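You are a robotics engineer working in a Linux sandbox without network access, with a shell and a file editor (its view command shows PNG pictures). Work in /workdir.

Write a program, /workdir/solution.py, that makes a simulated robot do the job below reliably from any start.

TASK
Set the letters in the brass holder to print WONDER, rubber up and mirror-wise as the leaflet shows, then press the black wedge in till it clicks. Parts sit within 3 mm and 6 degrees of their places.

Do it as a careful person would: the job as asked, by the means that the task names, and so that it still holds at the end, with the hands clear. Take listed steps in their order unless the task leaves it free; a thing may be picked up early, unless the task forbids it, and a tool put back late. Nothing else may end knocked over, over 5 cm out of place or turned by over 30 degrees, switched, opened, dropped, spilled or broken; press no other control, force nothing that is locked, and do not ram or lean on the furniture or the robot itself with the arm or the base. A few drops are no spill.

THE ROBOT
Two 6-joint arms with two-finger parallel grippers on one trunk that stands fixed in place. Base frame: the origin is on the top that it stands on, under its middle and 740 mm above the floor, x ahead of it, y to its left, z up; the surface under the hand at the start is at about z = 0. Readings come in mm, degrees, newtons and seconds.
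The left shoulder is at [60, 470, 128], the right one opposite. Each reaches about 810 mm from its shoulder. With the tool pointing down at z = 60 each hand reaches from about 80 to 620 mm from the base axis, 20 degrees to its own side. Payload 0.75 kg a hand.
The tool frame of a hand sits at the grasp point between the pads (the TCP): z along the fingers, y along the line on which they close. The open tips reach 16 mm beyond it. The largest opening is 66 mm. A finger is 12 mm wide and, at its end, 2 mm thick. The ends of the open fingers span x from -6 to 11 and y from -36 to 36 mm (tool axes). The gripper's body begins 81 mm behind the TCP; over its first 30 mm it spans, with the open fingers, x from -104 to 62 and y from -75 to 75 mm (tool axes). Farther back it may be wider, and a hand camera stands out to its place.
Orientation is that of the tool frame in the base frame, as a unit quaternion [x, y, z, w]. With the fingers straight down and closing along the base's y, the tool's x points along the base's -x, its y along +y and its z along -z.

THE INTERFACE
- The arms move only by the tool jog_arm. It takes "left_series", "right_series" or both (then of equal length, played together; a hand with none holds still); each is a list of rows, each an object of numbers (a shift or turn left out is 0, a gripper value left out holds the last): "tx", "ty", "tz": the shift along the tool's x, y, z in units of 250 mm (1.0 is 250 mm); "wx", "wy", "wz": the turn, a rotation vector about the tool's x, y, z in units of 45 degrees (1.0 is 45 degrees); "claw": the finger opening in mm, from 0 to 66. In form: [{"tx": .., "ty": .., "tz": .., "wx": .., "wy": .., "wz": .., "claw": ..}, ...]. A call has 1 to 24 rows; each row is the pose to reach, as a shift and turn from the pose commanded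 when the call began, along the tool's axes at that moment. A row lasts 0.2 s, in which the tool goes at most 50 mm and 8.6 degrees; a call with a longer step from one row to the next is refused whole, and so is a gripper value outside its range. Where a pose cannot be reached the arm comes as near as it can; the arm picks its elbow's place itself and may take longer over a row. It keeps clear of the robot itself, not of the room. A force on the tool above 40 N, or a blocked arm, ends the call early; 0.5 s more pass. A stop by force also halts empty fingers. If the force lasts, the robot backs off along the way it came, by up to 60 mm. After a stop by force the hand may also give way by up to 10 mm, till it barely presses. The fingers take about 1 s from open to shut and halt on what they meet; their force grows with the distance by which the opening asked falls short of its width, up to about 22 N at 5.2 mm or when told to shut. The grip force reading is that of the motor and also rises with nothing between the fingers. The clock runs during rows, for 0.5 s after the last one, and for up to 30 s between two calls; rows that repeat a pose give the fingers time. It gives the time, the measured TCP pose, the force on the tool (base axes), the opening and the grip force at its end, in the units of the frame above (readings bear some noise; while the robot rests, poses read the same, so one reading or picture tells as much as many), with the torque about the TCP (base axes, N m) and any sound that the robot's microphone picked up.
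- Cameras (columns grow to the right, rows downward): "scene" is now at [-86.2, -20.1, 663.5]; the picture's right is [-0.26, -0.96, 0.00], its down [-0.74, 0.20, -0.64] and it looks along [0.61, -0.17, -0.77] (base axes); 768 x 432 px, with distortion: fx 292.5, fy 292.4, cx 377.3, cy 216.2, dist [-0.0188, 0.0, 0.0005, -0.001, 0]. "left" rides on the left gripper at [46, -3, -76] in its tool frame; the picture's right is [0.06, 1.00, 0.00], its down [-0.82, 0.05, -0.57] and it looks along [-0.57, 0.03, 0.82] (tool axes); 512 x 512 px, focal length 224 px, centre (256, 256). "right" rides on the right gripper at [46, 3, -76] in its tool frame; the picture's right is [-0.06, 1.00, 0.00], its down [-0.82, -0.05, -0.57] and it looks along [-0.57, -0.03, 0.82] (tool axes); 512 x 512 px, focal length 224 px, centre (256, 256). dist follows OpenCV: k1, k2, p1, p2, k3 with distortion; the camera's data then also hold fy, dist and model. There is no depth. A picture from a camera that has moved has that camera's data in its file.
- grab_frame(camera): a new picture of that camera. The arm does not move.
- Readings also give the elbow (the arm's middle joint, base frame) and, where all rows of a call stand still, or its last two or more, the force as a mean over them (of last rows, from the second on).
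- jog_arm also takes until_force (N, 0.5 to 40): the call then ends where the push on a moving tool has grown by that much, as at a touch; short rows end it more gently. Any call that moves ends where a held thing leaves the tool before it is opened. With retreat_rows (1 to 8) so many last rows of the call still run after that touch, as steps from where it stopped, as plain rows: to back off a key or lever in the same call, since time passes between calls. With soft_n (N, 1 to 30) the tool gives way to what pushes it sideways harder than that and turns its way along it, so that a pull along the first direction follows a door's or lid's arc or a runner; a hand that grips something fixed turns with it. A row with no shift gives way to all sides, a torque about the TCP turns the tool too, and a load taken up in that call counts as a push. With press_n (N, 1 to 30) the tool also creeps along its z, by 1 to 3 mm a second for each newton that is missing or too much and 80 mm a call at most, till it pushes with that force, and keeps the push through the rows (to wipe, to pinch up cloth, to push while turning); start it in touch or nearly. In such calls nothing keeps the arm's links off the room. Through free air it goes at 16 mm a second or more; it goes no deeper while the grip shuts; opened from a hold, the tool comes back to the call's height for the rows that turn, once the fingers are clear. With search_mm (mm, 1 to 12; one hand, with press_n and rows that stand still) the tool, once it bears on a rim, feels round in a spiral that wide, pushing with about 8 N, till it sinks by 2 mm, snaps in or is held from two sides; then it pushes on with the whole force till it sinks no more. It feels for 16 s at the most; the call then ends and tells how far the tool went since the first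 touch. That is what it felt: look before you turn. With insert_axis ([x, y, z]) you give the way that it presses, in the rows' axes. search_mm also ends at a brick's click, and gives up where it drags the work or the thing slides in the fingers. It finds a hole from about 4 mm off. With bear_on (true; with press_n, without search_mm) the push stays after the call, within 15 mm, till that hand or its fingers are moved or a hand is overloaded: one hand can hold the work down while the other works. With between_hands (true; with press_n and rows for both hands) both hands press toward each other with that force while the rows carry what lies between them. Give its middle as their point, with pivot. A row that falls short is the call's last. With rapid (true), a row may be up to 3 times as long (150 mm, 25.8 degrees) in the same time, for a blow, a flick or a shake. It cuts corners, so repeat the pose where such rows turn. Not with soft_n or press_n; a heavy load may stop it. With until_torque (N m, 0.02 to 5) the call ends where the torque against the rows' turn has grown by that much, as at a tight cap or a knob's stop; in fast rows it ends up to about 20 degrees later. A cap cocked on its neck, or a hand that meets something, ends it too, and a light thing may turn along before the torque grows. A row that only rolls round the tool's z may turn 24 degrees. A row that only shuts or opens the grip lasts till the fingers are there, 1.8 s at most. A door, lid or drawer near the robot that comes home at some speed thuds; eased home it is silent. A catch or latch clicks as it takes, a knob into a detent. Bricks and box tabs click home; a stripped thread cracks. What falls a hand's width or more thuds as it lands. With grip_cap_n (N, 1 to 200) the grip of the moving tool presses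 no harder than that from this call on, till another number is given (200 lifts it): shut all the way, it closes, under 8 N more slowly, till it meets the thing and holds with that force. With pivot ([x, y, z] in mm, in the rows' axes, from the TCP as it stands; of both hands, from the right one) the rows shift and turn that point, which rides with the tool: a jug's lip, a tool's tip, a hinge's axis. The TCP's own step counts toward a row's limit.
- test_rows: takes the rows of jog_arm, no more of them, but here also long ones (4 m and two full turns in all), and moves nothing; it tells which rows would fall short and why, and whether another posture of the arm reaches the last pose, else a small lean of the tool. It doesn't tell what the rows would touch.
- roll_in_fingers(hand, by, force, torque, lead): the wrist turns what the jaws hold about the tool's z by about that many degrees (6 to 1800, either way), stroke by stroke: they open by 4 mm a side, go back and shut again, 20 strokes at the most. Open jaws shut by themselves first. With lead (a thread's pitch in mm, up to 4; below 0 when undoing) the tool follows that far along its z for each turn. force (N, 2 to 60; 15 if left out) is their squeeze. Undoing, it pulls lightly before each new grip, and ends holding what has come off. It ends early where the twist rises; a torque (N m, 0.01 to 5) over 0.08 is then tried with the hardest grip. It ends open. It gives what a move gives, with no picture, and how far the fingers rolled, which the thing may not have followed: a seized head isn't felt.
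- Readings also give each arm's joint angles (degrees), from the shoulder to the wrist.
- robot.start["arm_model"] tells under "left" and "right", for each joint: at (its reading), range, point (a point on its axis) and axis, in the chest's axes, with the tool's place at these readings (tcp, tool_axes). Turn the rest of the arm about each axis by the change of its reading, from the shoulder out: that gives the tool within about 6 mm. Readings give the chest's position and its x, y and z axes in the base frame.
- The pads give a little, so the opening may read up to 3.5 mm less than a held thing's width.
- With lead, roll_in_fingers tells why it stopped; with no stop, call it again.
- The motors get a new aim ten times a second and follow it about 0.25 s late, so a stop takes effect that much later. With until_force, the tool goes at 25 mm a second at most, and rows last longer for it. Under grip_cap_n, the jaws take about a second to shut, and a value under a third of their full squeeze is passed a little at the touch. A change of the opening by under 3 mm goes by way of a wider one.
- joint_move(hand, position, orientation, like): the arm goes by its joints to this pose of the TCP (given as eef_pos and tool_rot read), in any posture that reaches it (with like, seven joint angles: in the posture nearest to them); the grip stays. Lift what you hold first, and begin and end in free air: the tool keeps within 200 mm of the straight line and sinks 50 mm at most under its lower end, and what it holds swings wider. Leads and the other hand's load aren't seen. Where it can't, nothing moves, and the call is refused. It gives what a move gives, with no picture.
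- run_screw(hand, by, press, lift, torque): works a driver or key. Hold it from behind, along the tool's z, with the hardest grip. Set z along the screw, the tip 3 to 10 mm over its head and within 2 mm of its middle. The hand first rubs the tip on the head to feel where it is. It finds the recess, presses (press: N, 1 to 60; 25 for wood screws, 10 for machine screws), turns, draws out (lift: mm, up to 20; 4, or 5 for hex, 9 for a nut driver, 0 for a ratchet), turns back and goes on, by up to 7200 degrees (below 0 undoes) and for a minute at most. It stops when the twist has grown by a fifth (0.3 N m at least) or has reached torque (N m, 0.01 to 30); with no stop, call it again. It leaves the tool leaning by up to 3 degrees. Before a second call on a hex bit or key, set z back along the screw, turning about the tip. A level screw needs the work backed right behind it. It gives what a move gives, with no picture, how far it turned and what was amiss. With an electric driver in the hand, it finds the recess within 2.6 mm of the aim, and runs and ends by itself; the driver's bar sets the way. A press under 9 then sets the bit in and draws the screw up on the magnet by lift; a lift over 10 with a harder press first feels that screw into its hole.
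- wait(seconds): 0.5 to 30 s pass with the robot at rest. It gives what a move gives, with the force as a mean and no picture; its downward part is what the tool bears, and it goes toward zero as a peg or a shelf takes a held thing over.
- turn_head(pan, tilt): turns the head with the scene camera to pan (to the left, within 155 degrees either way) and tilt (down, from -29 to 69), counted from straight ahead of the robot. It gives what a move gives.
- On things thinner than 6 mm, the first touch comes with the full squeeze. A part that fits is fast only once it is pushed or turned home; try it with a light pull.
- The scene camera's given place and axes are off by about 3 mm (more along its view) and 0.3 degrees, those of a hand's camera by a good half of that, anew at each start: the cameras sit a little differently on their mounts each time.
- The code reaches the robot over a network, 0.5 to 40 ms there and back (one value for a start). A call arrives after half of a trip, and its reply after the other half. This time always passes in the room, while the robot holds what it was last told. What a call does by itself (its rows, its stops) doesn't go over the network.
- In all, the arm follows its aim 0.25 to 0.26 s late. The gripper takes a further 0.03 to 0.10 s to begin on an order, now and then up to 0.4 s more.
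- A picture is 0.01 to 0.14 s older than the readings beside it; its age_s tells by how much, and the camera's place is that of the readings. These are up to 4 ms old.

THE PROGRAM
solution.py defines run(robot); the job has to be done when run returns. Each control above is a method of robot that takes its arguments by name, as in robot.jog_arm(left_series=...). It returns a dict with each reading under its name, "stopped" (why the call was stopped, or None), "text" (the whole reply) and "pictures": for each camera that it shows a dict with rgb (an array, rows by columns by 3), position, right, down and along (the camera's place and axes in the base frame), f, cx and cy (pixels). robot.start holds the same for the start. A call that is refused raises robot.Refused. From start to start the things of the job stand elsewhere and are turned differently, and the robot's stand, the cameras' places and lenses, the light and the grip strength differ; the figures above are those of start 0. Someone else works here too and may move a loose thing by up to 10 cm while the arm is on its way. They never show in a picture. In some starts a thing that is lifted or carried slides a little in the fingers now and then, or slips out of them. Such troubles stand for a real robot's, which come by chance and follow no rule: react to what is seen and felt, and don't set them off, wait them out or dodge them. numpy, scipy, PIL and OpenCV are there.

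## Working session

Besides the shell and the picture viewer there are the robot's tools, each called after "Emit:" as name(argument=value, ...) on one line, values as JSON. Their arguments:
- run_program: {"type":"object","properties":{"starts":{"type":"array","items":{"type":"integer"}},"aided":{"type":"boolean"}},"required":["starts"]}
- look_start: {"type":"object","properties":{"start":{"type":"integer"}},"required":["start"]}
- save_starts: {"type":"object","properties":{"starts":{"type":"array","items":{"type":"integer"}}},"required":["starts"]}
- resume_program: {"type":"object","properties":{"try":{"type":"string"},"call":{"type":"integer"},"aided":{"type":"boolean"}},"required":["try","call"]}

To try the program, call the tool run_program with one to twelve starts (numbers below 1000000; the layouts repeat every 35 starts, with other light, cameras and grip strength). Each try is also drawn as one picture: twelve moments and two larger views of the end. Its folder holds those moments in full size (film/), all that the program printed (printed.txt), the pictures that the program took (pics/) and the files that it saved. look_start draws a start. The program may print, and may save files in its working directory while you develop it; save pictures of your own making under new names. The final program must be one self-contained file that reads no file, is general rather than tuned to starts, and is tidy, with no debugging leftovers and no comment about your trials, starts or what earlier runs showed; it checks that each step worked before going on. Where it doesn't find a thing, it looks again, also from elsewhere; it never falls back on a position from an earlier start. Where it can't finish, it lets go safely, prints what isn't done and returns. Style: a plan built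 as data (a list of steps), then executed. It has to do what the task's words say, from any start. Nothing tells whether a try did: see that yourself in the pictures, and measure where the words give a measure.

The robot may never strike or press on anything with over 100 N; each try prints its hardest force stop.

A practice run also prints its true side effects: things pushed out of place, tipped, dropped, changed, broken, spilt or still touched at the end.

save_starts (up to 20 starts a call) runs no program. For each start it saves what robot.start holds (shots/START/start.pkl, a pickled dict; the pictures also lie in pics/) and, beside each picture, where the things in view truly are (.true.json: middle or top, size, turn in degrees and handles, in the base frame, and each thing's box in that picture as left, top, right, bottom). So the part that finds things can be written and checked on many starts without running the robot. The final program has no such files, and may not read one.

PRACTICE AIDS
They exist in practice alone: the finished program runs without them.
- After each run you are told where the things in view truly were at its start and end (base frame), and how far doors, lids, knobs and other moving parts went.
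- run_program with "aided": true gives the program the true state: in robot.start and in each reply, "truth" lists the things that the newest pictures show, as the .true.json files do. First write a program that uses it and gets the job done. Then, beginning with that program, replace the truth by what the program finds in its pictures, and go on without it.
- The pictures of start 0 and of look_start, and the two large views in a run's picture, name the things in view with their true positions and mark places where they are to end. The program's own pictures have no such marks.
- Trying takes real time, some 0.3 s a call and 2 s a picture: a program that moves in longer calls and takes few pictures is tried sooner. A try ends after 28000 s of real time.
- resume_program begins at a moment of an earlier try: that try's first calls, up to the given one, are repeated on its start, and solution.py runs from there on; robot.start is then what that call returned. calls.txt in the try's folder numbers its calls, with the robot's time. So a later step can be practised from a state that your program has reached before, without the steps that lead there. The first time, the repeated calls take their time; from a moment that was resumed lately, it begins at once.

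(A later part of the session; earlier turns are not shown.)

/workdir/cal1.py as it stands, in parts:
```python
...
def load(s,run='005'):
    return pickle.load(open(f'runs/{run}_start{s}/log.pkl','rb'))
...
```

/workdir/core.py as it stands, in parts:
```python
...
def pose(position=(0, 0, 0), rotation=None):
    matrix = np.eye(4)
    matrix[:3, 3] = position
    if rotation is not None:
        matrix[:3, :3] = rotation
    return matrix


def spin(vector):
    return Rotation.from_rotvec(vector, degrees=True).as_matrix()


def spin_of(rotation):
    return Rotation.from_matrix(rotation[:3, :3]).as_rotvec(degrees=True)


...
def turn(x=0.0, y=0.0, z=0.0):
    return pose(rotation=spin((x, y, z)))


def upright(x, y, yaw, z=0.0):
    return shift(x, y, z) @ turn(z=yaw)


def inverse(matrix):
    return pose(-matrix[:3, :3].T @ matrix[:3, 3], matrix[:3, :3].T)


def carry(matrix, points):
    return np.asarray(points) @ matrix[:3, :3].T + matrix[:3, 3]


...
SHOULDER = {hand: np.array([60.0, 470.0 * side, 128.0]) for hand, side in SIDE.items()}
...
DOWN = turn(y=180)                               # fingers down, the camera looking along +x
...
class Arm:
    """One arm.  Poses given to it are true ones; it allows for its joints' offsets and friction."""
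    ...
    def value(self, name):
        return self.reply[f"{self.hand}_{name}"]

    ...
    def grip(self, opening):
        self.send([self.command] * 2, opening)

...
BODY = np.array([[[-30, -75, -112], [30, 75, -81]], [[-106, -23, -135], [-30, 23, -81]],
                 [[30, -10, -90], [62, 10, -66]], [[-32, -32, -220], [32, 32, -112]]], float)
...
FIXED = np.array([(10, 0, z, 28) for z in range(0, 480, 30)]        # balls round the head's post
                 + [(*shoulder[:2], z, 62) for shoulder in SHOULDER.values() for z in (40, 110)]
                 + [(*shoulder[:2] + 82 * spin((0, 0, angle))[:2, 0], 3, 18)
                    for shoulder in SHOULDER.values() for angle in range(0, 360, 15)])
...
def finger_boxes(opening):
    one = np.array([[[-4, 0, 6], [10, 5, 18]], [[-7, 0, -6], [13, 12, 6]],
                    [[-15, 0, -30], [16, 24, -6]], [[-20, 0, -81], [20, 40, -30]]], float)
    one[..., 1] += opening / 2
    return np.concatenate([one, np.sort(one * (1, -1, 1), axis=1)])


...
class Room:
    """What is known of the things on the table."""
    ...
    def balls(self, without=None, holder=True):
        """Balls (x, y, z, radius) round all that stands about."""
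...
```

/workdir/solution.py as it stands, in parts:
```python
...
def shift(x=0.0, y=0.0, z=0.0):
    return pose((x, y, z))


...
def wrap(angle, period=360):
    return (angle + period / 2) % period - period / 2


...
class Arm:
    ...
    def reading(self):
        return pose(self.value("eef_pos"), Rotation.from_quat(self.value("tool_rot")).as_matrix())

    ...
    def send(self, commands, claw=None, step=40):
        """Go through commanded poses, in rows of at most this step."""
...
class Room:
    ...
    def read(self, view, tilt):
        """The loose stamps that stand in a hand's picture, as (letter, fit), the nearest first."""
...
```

View /workdir/my/m1.png

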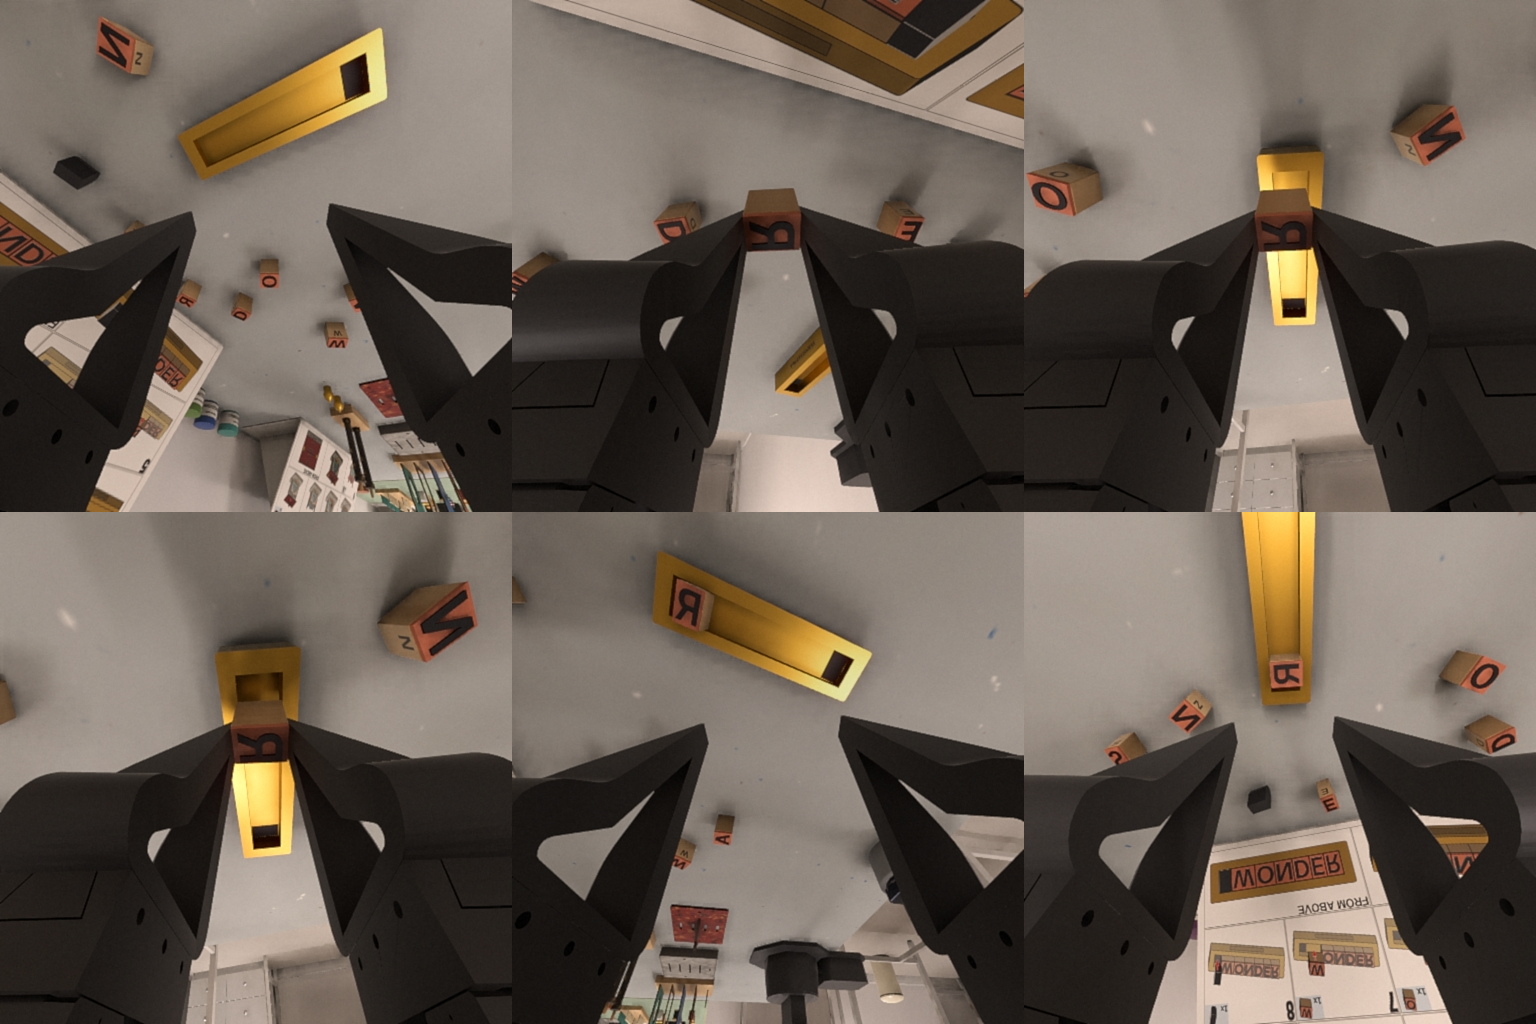

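```bash
cd /workdir && cat core.py > solution.py && cat >> solution.py <<'EOF'

import re,pickle
def rows_of(arm,tools):
    out=[]
    for t in tools:
        c=inverse(arm.command)@t; n=np.r_[c[:3,3]/250,spin_of(c)/45]
        out.append(dict(zip(("tx","ty","tz","wx","wy","wz"),map(float,n))))
    return out
def run(robot):
    arm=Arm(robot,'right'); res=[]; S=SHOULDER['right']
    for opening in (44,):
      for bearing in (10,55,95):
        for rel in range(-150,151,30):
            def T(r,z,pitch,rel=rel,b=bearing): return pose(S*(1,1,0)+spin((0,0,b))@(r,0,z))@turn(z=b+rel)@turn(y=pitch)@DOWN
            if bearing==55 or rel in(-150,-90,0,90,150):
              for pitch in ((0,24,-24,40,-40) if bearing==55 else (0,)):
                for z in (33,100):
                    if arm.value('grip_width')>50: arm.grip(44)
                    way=[T(300,150,0,0,30),T(260,150,0,rel/2),T(260,150,0),T(260,z,pitch),T(40,z,pitch)]
                    r=robot.test_rows(right_series=rows_of(arm,way)); txt=str(r.get('right hand would fall short'))
                    m=re.findall(r'row (\d): ([^;]*); short by ([\d.]+)',txt)
                    res.append((bearing,rel,pitch,z,m))
    # toward the pole
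    for ang in (-90,-45,-10):
        for heading in range(-90,181,45):
            for z in (33,100):
                def P(r,z=z): return upright(10+r*np.cos(np.radians(ang)),r*np.sin(np.radians(ang)),heading,z)@DOWN
                way=[upright(280,-250,heading/2,150)@DOWN,upright(200,-200,heading,120)@DOWN,P(210),P(10)]
                r=robot.test_rows(right_series=rows_of(arm,way)); txt=str(r.get('right hand would fall short'))
                res.append(('pole',ang,heading,z,re.findall(r'row (\d): ([^;]*); short by ([\d.]+)',txt)))
    pickle.dump(res,open('res.pkl','wb')); print(r['text'])
EOF
```

```text
(no output)
```

Emit:
run_program(starts=[8], aided=true)

```text
start 8: the program ran to its end; ended at 8 s after 173 calls; force stops 0; side effects: none; picture: runs/013_start8/film.png
truly, at the start (base frame, mm): brass letter holder middle [128.0, -22.0, 12.0], turned 67.0 degrees; letter r stamp middle [277.0, -191.0, 16.0], turned 106.0 degrees; letter e stamp middle [429.0, -356.0, 16.0], turned 146.0 degrees; letter d stamp middle [472.0, -131.0, 16.0], turned -135.0 degrees; letter n stamp middle [251.0, -268.0, 16.0], turned -120.0 degrees; letter o stamp middle [413.0, -249.0, 16.0], turned -110.0 degrees; letter w stamp middle [488.0, -286.0, 16.0], turned 16.0 degrees; locking wedge middle [452.0, 29.0, 14.0], turned 165.0 degrees; shrine column middle [423.0, 345.0, 69.0], turned -90.0 degrees; shrine plinth middle [318.0, 495.0, 10.0], turned -90.0 degrees; shrine column middle [423.0, 285.0, 69.0], turned -90.0 degrees; column stand middle [423.0, 315.0, 10.0], turned -90.0 degrees; leaflet middle [627.0, 495.0, 133.0], turned -90.0 degrees; shrine roof middle [298.0, 270.0, 22.0], turned -90.0 degrees; letter s stamp middle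 [338.0, -460.0, 16.0], turned -90.0 degrees; brass finial middle [413.0, 220.0, 15.0], turned -90.0 degrees
truly, at the end (base frame, mm): brass letter holder middle [128.0, -22.0, 12.0], turned 67.0 degrees; letter r stamp middle [277.0, -191.0, 16.0], turned 106.0 degrees; letter e stamp middle [429.0, -356.0, 16.0], turned 146.0 degrees; letter d stamp middle [472.0, -131.0, 16.0], turned -135.0 degrees; letter n stamp middle [251.0, -268.0, 16.0], turned -120.0 degrees; letter o stamp middle [413.0, -249.0, 16.0], turned -110.0 degrees; letter w stamp middle [488.0, -286.0, 16.0], turned 16.0 degrees; locking wedge middle [452.0, 29.0, 14.0], turned 165.0 degrees; shrine column middle [423.0, 345.0, 69.0], turned -90.0 degrees; shrine plinth middle [318.0, 495.0, 10.0], turned -90.0 degrees; shrine column middle [423.0, 285.0, 69.0], turned -90.0 degrees; column stand middle [423.0, 315.0, 10.0], turned -90.0 degrees; leaflet middle [627.0, 495.0, 133.0], turned -90.0 degrees; shrine roof middle [298.0, 270.0, 22.0], turned -90.0 degrees; letter s stamp middle [338.0, -460.0, 16.0], turned -90.0 degrees; brass finial middle [413.0, 220.0, 15.0], turned -90.0 degrees
right hand would fall short: row 4 (row 4: the arm would meet the robot's body; short by 75.0 mm and 0.0 degrees; no clear posture reaches the last pose from here)
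```

```bash
cd /workdir && cat > g5.py <<'EOF'
import pickle
from core import *
res=pickle.load(open('runs/013_start8/res.pkl','rb')); S=SHOULDER['right']
room=Room(); room.wall=-2000; room.leaflet=upright(2000,0,0)
def loose(tool,balls):
    boxes=np.concatenate([BODY,finger_boxes(44)]); local=carry(inverse(tool),balls[:,:3])[:,None]
    o=np.maximum(np.maximum(boxes[:,0]-local,local-boxes[:,1]),0); d=np.linalg.norm(o,axis=-1)-balls[:,3:]
    return d.min(),d.min(0).argmin()
line=''
for k,(b,rel,pitch,z,m) in enumerate(res):
    if not m: line+='%s,%s,%s,%s none | '%(b,rel,pitch,z); continue
    row,why,short=m[0]; short=float(short); why=why.split()[-1][:4]
    if b=='pole':
        r=10+short; t=upright(10+r*np.cos(np.radians(rel)),r*np.sin(np.radians(rel)),pitch,z)@DOWN; ok=row=='4'
    else:
        r=40+short; t=pose(S*(1,1,0)+spin((0,0,b))@(r,0,z))@turn(z=b+rel)@turn(y=pitch)@DOWN; ok=row=='5'
    line+='%s,%d,%d,%d %s | '%(b,rel,pitch,z,'%s r%.0f c%.0f/%d'%(why,r,*loose(t,FIXED)) if ok else 'row'+row+why)
    if k%6==5: line+='\n'
print(line)
EOF
python3 g5.py
```

```text
10,-150,0,33 body r158 c-9/1 | 10,-150,0,100 body r96 c3/1 | 10,-90,0,33 body r160 c15/0 | 10,-90,0,100 body r122 c1/11 | 10,0,0,33 body r135 c3/2 | 10,0,0,100 body r118 c6/2 | 
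10,90,0,33 body r160 c15/0 | 10,90,0,100 body r124 c3/7 | 10,150,0,33 body r150 c-15/1 | 10,150,0,100 body r116 c7/1 | 55,-150,0,33 body r145 c-19/1 | 55,-150,0,100 body r105 c5/1 | 
55,-150,24,33 body r230 c30/1 | 55,-150,24,100 body r118 c-26/1 | 55,-150,-24,33 body r127 c-2/1 | 55,-150,-24,100 body r115 c27/10 | 55,-150,40,33 body r247 c24/1 | 55,-150,40,100 body r157 c-15/1 | 
55,-150,-40,33 body r127 c10/8 | 55,-150,-40,100 body r123 c38/10 | 55,-120,0,33 body r166 c14/0 | 55,-120,0,100 body r129 c8/11 | 55,-120,24,33 body r178 c10/0 | 55,-120,24,100 body r110 c-20/11 | 
55,-120,-24,33 body r149 c22/0 | 55,-120,-24,100 body r129 c19/11 | 55,-120,40,33 body r209 c36/0 | 55,-120,40,100 body r134 c-22/0 | 55,-120,-40,33 body r139 c15/8 | 55,-120,-40,100 body r132 c28/10 | 
55,-90,0,33 body r162 c17/0 | 55,-90,0,100 body r111 c-9/11 | 55,-90,24,33 body r162 c17/0 | 55,-90,24,100 body r111 c-9/11 | 55,-90,-24,33 body r160 c15/0 | 55,-90,-24,100 body r136 c15/11 | 
55,-90,40,33 body r173 c30/0 | 55,-90,40,100 body r109 c-10/11 | 55,-90,-40,33 body r165 c22/0 | 55,-90,-40,100 body r136 c15/11 | 55,-60,0,33 body r165 c13/0 | 55,-60,0,100 body r104 c-15/11 | 
55,-60,24,33 body r155 c27/0 | 55,-60,24,100 body r105 c-2/11 | 55,-60,-24,33 body r170 c3/0 | 55,-60,-24,100 body r133 c-10/0 | 55,-60,40,33 body r149 c23/8 | 55,-60,40,100 body r103 c-1/10 | 
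55,-60,-40,33 body r202 c30/0 | 55,-60,-40,100 body r134 c-22/0 | 55,-30,0,33 body r157 c28/2 | 55,-30,0,100 body r86 c-8/2 | 55,-30,24,33 body r136 c15/8 | 55,-30,24,100 body r88 c2/9 | 
55,-30,-24,33 body r176 c9/0 | 55,-30,-24,100 body r125 c-11/2 | 55,-30,40,33 body r137 c17/8 | 55,-30,40,100 body r92 c4/8 | 55,-30,-40,33 body r200 c8/0 | 55,-30,-40,100 body r152 c-6/0 | 
55,0,0,33 body r137 c5/2 | 55,0,0,100 body r120 c7/2 | 55,0,24,33 body r124 c15/8 | 55,0,24,100 body r100 c27/5 | 55,0,-24,33 body r201 c36/2 | 55,0,-24,100 body r113 c-33/2 | 
55,0,40,33 body r127 c18/8 | 55,0,40,100 body r99 c23/4 | 55,0,-40,33 body r213 c12/3 | 55,0,-40,100 body r132 c-37/2 | 55,30,0,33 body r144 c15/2 | 55,30,0,100 body r110 c4/2 | 
55,30,24,33 body r130 c10/4 | 55,30,24,100 body r111 c23/6 | 55,30,-24,33 body r187 c19/0 | 55,30,-24,100 body r119 c-15/2 | 55,30,40,33 body r130 c12/4 | 55,30,40,100 body r107 c18/4 | 
55,30,-40,33 body r203 c11/0 | 55,30,-40,100 body r152 c-6/0 | 55,60,0,33 body r166 c14/0 | 55,60,0,100 body r109 c-11/7 | 55,60,24,33 body r149 c22/0 | 55,60,24,100 body r109 c2/7 | 
55,60,-24,33 body r178 c10/0 | 55,60,-24,100 body r130 c-11/0 | 55,60,40,33 body r142 c17/4 | 55,60,40,100 body r108 c4/6 | 55,60,-40,33 body r207 c34/0 | 55,60,-40,100 body r134 c-22/0 | 
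55,90,0,33 body r161 c16/0 | 55,90,0,100 body r108 c-12/7 | 55,90,24,33 body r160 c15/0 | 55,90,24,100 body r104 c-15/7 | 55,90,-24,33 body r160 c15/0 | 55,90,-24,100 body r135 c14/7 | 
55,90,40,33 body r167 c24/0 | 55,90,40,100 body r106 c-13/7 | 55,90,-40,33 body r174 c31/0 | 55,90,-40,100 body r138 c17/7 | 55,120,0,33 body r167 c15/0 | 55,120,0,100 body r95 c-22/7 | 
55,120,24,33 body r174 c6/0 | 55,120,24,100 body r114 c-17/0 | 55,120,-24,33 body r157 c29/0 | 55,120,-24,100 body r136 c25/7 | 55,120,40,33 body r203 c31/0 | 55,120,40,100 body r130 c-24/0 | 
55,120,-40,33 body r149 c24/4 | 55,120,-40,100 body r136 c32/6 | 55,150,0,33 row3shou | 55,150,0,100 row3shou | 55,150,24,33 row3shou | 55,150,24,100 row3shou | 
55,150,-24,33 row3shou | 55,150,-24,100 row3shou | 55,150,40,33 row3shou | 55,150,40,100 row3shou | 55,150,-40,33 row3shou | 55,150,-40,100 row3shou | 
95,-150,0,33 body r160 c-7/1 | 95,-150,0,100 body r127 c9/1 | 95,-90,0,33 body r160 c15/0 | 95,-90,0,100 body r138 c17/11 | 95,0,0,33 body r139 c7/2 | 95,0,0,100 body r121 c8/2 | 
95,90,0,33 row3shou | 95,90,0,100 row3shou | 95,150,0,33 row3shou | 95,150,0,100 row3shou | pole,-90,-90,33 row3shou | pole,-90,-90,100 row3shou | 
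pole,-90,-45,33 body r85 c-6/0 | pole,-90,-45,100 body r72 c-15/0 | pole,-90,0,33 body r96 c-15/0 | pole,-90,0,100 body r71 c-28/0 | pole,-90,45,33 body r90 c-2/0 | pole,-90,45,100 body r88 c-4/0 | 
pole,-90,90,33 body r131 c-11/1 | pole,-90,90,100 body r51 c-28/1 | pole,-90,135,33 body r95 c1/0 | pole,-90,135,100 body r113 c14/0 | pole,-90,180,33 body r97 c-14/0 | pole,-90,180,100 body r72 c-28/0 | 
pole,-45,-90,33 shou r110 c12/0 | pole,-45,-90,100 shou r113 c14/0 | pole,-45,-45,33 body r65 c-28/2 | pole,-45,-45,100 body r34 c-28/0 | pole,-45,0,33 body r74 c-14/0 | pole,-45,0,100 body r43 c-28/0 | 
pole,-45,45,33 body r84 c-27/0 | pole,-45,45,100 body r65 c-28/0 | pole,-45,90,33 body r80 c-9/0 | pole,-45,90,100 body r58 c-27/3 | pole,-45,135,33 body r112 c-28/1 | pole,-45,135,100 body r86 c-28/1 | 
pole,-45,180,33 body r74 c-14/0 | pole,-45,180,100 body r61 c-24/3 | pole,-10,-90,33 shou r86 c-26/0 | pole,-10,-90,100 shou r86 c-26/0 | pole,-10,-45,33 body r71 c-10/3 | pole,-10,-45,100 body r44 c-28/0 | 
pole,-10,0,33 body r63 c-28/2 | pole,-10,0,100 body r42 c-28/2 | pole,-10,45,33 body r78 c-21/0 | pole,-10,45,100 body r47 c-28/0 | pole,-10,90,33 body r82 c-28/0 | pole,-10,90,100 body r59 c-28/0 | 
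pole,-10,135,33 body r70 c-19/1 | pole,-10,135,100 body r36 c-28/0 | pole,-10,180,33 body r107 c-28/1 | pole,-10,180,100 body r85 c-28/1 | 
```

```bash
cd /workdir && python3 - <<'EOF'
s=open('solution.py').read()
s=s[:s.rindex('def run(robot):')]+'''def run(robot):
    arm=Arm(robot,'right'); res=[]; S=SHOULDER['right']; rng=np.random.default_rng(1)
    for opening in (21,35,48):
        arm.grip(opening)
        for k in range(330):
            b=rng.uniform(-30,100); rel=rng.uniform(-165,165) if k%2 else rng.uniform(-50,50)+(180*(k%4==0))
            rel=wrap(rel)
            if abs(rel)>170: rel=np.sign(rel)*170
            pitch=rng.uniform(-8,58)*(1 if abs(rel)<90 else -1) if k%5 else rng.uniform(-35,35)
            z=rng.uniform(24,60) if k%3 else rng.uniform(60,130)
            def T(r,z,pitch,rel=rel,b=b): return pose(S*(1,1,0)+spin((0,0,b))@(r,0,z))@turn(z=b+rel)@turn(y=pitch)@DOWN
            way=[T(300,150,0,0,30),T(280,150,0,rel/2),T(280,150,0),T(270,z,pitch),T(40,z,pitch)]
            r=robot.test_rows(right_series=rows_of(arm,way)); txt=str(r.get('right hand would fall short'))
            m=re.findall(r'row (\\d): ([^;]*); short by ([\\d.]+)',txt)
            if m and m[0][0]=='5': res.append((opening,b,rel,pitch,z,m[0][1],40+float(m[0][2]),T(40+float(m[0][2]),z,pitch)))
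    pickle.dump(res,open('res.pkl','wb')); print(len(res),set(r[5] for r in res))
'''
open('solution.py','w').write(s)
EOF
```

```text
(no output)
```

Emit:
run_program(starts=[8], aided=true)

```text
start 8: the program ran to its end; ended at 42 s after 993 calls; force stops 0; side effects: none; picture: runs/014_start8/film.png
truly, at the start (base frame, mm): brass letter holder middle [128.0, -22.0, 12.0], turned 67.0 degrees; letter r stamp middle [277.0, -191.0, 16.0], turned 106.0 degrees; letter e stamp middle [429.0, -356.0, 16.0], turned 146.0 degrees; letter d stamp middle [472.0, -131.0, 16.0], turned -135.0 degrees; letter n stamp middle [251.0, -268.0, 16.0], turned -120.0 degrees; letter o stamp middle [413.0, -249.0, 16.0], turned -110.0 degrees; letter w stamp middle [488.0, -286.0, 16.0], turned 16.0 degrees; locking wedge middle [452.0, 29.0, 14.0], turned 165.0 degrees; shrine column middle [423.0, 345.0, 69.0], turned -90.0 degrees; shrine plinth middle [318.0, 495.0, 10.0], turned -90.0 degrees; shrine column middle [423.0, 285.0, 69.0], turned -90.0 degrees; column stand middle [423.0, 315.0, 10.0], turned -90.0 degrees; leaflet middle [627.0, 495.0, 133.0], turned -90.0 degrees; shrine roof middle [298.0, 270.0, 22.0], turned -90.0 degrees; letter s stamp middle [338.0, -460.0, 16.0], turned -90.0 degrees; brass finial middle [413.0, 220.0, 15.0], turned -90.0 degrees
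truly, at the end (base frame, mm): brass letter holder middle [128.0, -22.0, 12.0], turned 67.0 degrees; letter r stamp middle [277.0, -191.0, 16.0], turned 106.0 degrees; letter e stamp middle [429.0, -356.0, 16.0], turned 146.0 degrees; letter d stamp middle [472.0, -131.0, 16.0], turned -135.0 degrees; letter n stamp middle [251.0, -268.0, 16.0], turned -120.0 degrees; letter o stamp middle [413.0, -249.0, 16.0], turned -110.0 degrees; letter w stamp middle [488.0, -286.0, 16.0], turned 16.0 degrees; locking wedge middle [452.0, 29.0, 14.0], turned 165.0 degrees; shrine column middle [423.0, 345.0, 69.0], turned -90.0 degrees; shrine plinth middle [318.0, 495.0, 10.0], turned -90.0 degrees; shrine column middle [423.0, 285.0, 69.0], turned -90.0 degrees; column stand middle [423.0, 315.0, 10.0], turned -90.0 degrees; leaflet middle [627.0, 495.0, 133.0], turned -90.0 degrees; shrine roof middle [298.0, 270.0, 22.0], turned -90.0 degrees; letter s stamp middle [338.0, -460.0, 16.0], turned -90.0 degrees; brass finial middle [413.0, 220.0, 15.0], turned -90.0 degrees
873 {'joint 6 at its end (1 is at the shoulder)', "the arm would meet the robot's body"}
```

```bash
cd /workdir && cat > g6.py <<'EOF'
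import pickle
from core import *
from scipy.optimize import least_squares
np.set_printoptions(suppress=True,precision=1,linewidth=200)
res=[r for r in pickle.load(open('runs/014_start8/res.pkl','rb')) if 'body' in r[5]]; S=SHOULDER['right']*(1,1,0)
D=np.array([r[:5]+(r[6],) for r in res]); T=np.array([r[7] for r in res]); T[:,:3,3]-=S
# low, radial cases
for lo,hi in ((0,15),(15,30),(30,45)):
  for side in (0,180):
    m=(abs(wrap(D[:,2]-side))>=lo)&(abs(wrap(D[:,2]-side))<hi)&(D[:,4]<40)&(abs(D[:,3])>20)&(np.sign(D[:,3])==(1 if side==0 else -1))
    print(side,lo,[tuple(np.int32(d).tolist()) for d in D[m][np.argsort(D[m][:,5])][:7]])
# sphere model: hand spheres (x,|y|,z,r,opening share) against base spheres
def model(p):
    H=p[:-6].reshape(-1,4); B=p[-6:].reshape(-1,2); out=[]
    for i,(x,y,z,r) in enumerate(H):
        for s in (1,-1):
            q=np.c_[np.full(len(D),x),s*(y+(i<3)*D[:,0]/2),np.full(len(D),z)]
            w=np.einsum('nij,nj->ni',T[:,:3,:3],q)+T[:,:3,3]
            for z0,R in B: out.append(np.linalg.norm(w-(0,0,z0),axis=1)-R-r)
    return np.min(out,0)
best=None; rng=np.random.default_rng(0)
for k in range(8):
    p0=np.array([3,2,10,8, 0,10,-20,18, 0,20,-55,25, 0,55,-95,30, 50,0,-80,20, -80,0,-108,35, 0,0,-150,40, 0,105,70,75,130,65],float)+rng.normal(0,4,34)*(k>0)
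    f=least_squares(lambda p:np.r_[model(p),0.03*(p-p0)],p0,loss='soft_l1')
    e=model(f.x); print(np.percentile(e,[1,5,25,50,75,95,99]),f.cost)
    if best is None or f.cost<best.cost: best=f
print(best.x[:-6].reshape(-1,4),best.x[-6:])
EOF
python3 g6.py
```

```text
0 0 [(48, -12, 5, 49, 24, 120), (35, 93, 0, 21, 32, 124), (35, -26, 7, 41, 28, 125), (35, 69, -1, 38, 34, 126), (48, 86, 11, 34, 28, 127), (35, 49, -12, 38, 25, 128), (21, 40, -8, 35, 26, 128)]
180 0 [(35, 73, -167, -22, 38, 118)]
0 15 [(21, 66, 15, 32, 25, 115), (21, 75, -15, 27, 31, 119), (35, 54, 20, 42, 24, 122), (48, 98, -24, 35, 27, 125), (35, 90, -27, 50, 32, 126), (21, 18, -18, 37, 30, 128), (48, 2, 18, 47, 24, 128)]
180 15 [(21, 3, -153, -38, 28, 120), (48, -16, -163, -56, 25, 120), (48, 6, 163, -27, 37, 121), (21, 5, -163, -53, 25, 122), (21, 55, -151, -23, 30, 124), (35, -1, 162, -28, 37, 125), (21, 98, -157, -49, 25, 125)]
0 30 [(48, 82, -32, 50, 39, 129), (35, 93, 31, 37, 39, 136), (48, 24, -36, 29, 28, 138), (48, 90, 36, 39, 34, 139), (35, 45, 39, 49, 36, 141), (21, 18, 40, 24, 25, 141), (21, 94, 39, 21, 39, 141)]
180 30 [(21, 0, -145, -38, 31, 122), (21, 58, -137, -44, 24, 123), (21, -2, -136, -32, 39, 128), (48, 7, 148, -35, 39, 128), (48, 58, -142, -34, 26, 128), (48, 59, -141, -30, 32, 128), (48, 77, -147, -46, 30, 128)]
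[-15.1 -11.5  -4.5   0.1   4.4  12.5  17.4] 3976.4122759475968
[-15.4 -11.4  -4.6   0.    4.4  12.5  17.4] 3971.668161525673
[-15.1 -11.3  -4.5   0.    4.5  12.3  17.3] 3913.9785575600754
[-15.1 -11.3  -4.5  -0.1   4.5  12.5  17.2] 3974.0033545359993
[-14.9 -11.5  -4.5   0.1   4.4  12.5  17.4] 3942.067644463952
[-15.1 -11.2  -4.5  -0.    4.4  12.3  17.3] 3926.3578893419462
[-15.3 -11.1  -4.1   0.1   4.   12.5  17.5] 3772.8330906051733
[-14.9 -11.4  -4.5   0.    4.5  12.4  17.4] 3951.1574864557365
[[   2.9    4.3   -5.5   28.6]
 [  15.3   17.3  -39.9   33.2]
 [ -25.5   20.7  -32.5   21.3]
 [ -11.4   77.6 -138.2   59.7]
 [ 122.7  -37.8  -72.2  -43.7]
 [-127.9   51.8 -105.1  -13.4]
 [  -1.9   -4.  -152.8   34.1]] [ 17.8 103.4  56.   59.6 114.6  27.5]
```

```bash
cd /workdir && python3 - <<'EOF'
s=open('solution.py').read()
s=s[:s.rindex('def run(robot):')]+'''def run(robot):
    import time
    arm=Arm(robot,'right'); S=SHOULDER['right']; arm.grip(35); texts=set(); t0=time.time(); n=0
    for b,rel,pitch,z in ((51,-145,-34,31),(51,-145,-24,33),(51,-145,-24,60),(51,-145,-24,100),(51,35,48,28),(51,35,36,30),(85,-150,-34,31),(85,-150,-34,57),(85,30,48,28),(85,15,48,28),(85,-165,-34,31),(80,0,36,30),(55,90,0,33),(55,90,0,100)):
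        line=''
        for r in range(100,172,3):
            T=pose(S*(1,1,0)+spin((0,0,b))@(r,0,z))@turn(z=b+rel)@turn(y=pitch)@DOWN
            t=robot.test_rows(right_series=rows_of(arm,[T]))['text']; n+=1
            line+='X' if 'no clear posture' in t else 'p' if 'short' in t else '.'
            texts.add(re.sub(r'[\\d.]+','#',t))
        print(b,rel,pitch,z,line,100+3*len(line.rstrip('.p')))
    print(texts,(time.time()-t0)/n)
    goal=upright(300,-300,20,150)@DOWN
    def show(): print(arm.reading()[:3,3],spin_of(inverse(goal)@arm.reading()))
    arm.send([goal,goal]); show()
    arm.reply=robot.joint_move(hand='right',position=goal[:3,3].tolist(),orientation=Rotation.from_matrix(goal[:3,:3]).as_quat().tolist(),like=arm.value('joint angles')); show(); print(arm.reply['text'][-200:])
    arm.send([shift(x=60)@goal,goal,goal]); show()
'''
open('solution.py','w').write(s)
EOF
```

```text
(no output)
```

Emit:
run_program(starts=[8], aided=true)

```text
start 8: the program ran to its end; ended at 18 s after 340 calls; force stops 0; side effects: none; picture: runs/015_start8/film.png
truly, at the start (base frame, mm): brass letter holder middle [128.0, -22.0, 12.0], turned 67.0 degrees; letter r stamp middle [277.0, -191.0, 16.0], turned 106.0 degrees; letter e stamp middle [429.0, -356.0, 16.0], turned 146.0 degrees; letter d stamp middle [472.0, -131.0, 16.0], turned -135.0 degrees; letter n stamp middle [251.0, -268.0, 16.0], turned -120.0 degrees; letter o stamp middle [413.0, -249.0, 16.0], turned -110.0 degrees; letter w stamp middle [488.0, -286.0, 16.0], turned 16.0 degrees; locking wedge middle [452.0, 29.0, 14.0], turned 165.0 degrees; shrine column middle [423.0, 345.0, 69.0], turned -90.0 degrees; shrine plinth middle [318.0, 495.0, 10.0], turned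 -90.0 degrees; shrine column middle [423.0, 285.0, 69.0], turned -90.0 degrees; column stand middle [423.0, 315.0, 10.0], turned -90.0 degrees; leaflet middle [627.0, 495.0, 133.0], turned -90.0 degrees; shrine roof middle [298.0, 270.0, 22.0], turned -90.0 degrees; letter s stamp middle [338.0, -460.0, 16.0], turned -90.0 degrees; brass finial middle [413.0, 220.0, 15.0], turned -90.0 degrees
truly, at the end (base frame, mm): brass letter holder middle [128.0, -22.0, 12.0], turned 67.0 degrees; letter r stamp middle [277.0, -191.0, 16.0], turned 106.0 degrees; letter d stamp middle [472.0, -131.0, 16.0], turned -135.0 degrees; letter n stamp middle [251.0, -268.0, 16.0], turned -120.0 degrees; letter o stamp middle [413.0, -249.0, 16.0], turned -110.0 degrees; letter w stamp middle [488.0, -286.0, 16.0], turned 16.0 degrees; locking wedge middle [452.0, 29.0, 14.0], turned 165.0 degrees; shrine column middle [423.0, 345.0, 69.0], turned -90.0 degrees; shrine plinth middle [318.0, 495.0, 10.0], turned -90.0 degrees; letter s stamp middle [338.0, -460.0, 16.0], turned -90.0 degrees; shrine column middle [423.0, 285.0, 69.0], turned -90.0 degrees; column stand middle [423.0, 315.0, 10.0], turned -90.0 degrees; leaflet middle [627.0, 495.0, 133.0], turned -90.0 degrees; letter a stamp middle [268.0, -70.0, 16.0], turned -90.0 degrees; shrine roof middle [298.0, 270.0, 22.0], turned -90.0 degrees; brass finial middle [413.0, 220.0, 15.0], turned -90.0 degrees
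51 -145 -34 31 XXXXXXXXXX.............. 130
51 -145 -24 33 XXXXXXXXXXp............. 130
51 -145 -24 60 XXXXXXXXXX.............. 130
51 -145 -24 100 XXXXXX.................. 118
51 35 48 28 XXXXXXXXXXXp............ 133
51 35 36 30 XXXXXXXXXXX............. 133
85 -150 -34 31 XXXXXXXXXXp............. 130
85 -150 -34 57 XXXXXXXXXX.............. 130
85 30 48 28 XXXXXXXXXX.............. 130
85 15 48 28 XXXXXXXXXp.............. 127
85 -165 -34 31 XXXXXXXX................ 124
80 0 36 30 XXXXXXpp................ 118
55 90 0 33 XXXXXXXXXXXXXXXXXXX..... 157
55 90 0 100 X....................... 103
{"right hand would fall short: row # (row #: the arm would meet the robot's body; short by # mm and # degrees; no clear posture reaches the last pose from here)", "right hand would fall short: row # (row #: the arm would meet the robot's body; short by # mm and # degrees; no clear posture reaches the last pose from here; it does with the tool turned by [#, #, -#] degrees about the base axes)", "right hand would fall short: row # (row #: the arm would meet the robot's body; short by # mm and # degrees; no clear posture reaches the last pose from here; it does with the tool turned by [-#, #, #] degrees about the base axes)", 'every row is in reach', "right hand would fall short: row # (row #: the arm would meet the robot's body; short by # mm and # degrees; no clear posture reaches the last pose from here; it does with the tool turned by [-#, -#, #] degrees about the base axes)", "right hand would fall short: row # (row #: the arm would meet the robot's body; short by # mm and # degrees; no clear posture reaches the last pose from here; it does with the tool turned by [-#, #, -#] degrees about the base axes)", "right hand would fall short: row # (row #: the arm would meet the robot's body;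 short by # mm and # degrees; another posture of the arm reaches the last pose)"} 0.20628033933185397
[ 300.7 -300.3  153.7] [-0.05315973 -0.35848379  0.18984096]
[ 299.1 -301.1  149.3] [0.09294483 0.13273897 0.07696675]
 -10.1, 0.0, 116.5, 0.0, 73.9, 15.3]
right_elbow: [64.9, -467.1, 434.0]
chest position: [0.1, -0.1, 128.0]
chest axes: [[1.0, 0.0, 0.0], [0.0, 1.0, 0.0], [0.0, 0.0, 1.0]]
head pan, tilt: [-17.7, 53.2]
[ 298.  -300.   144.5] [0.38512251 1.11502382 0.07696408]
```

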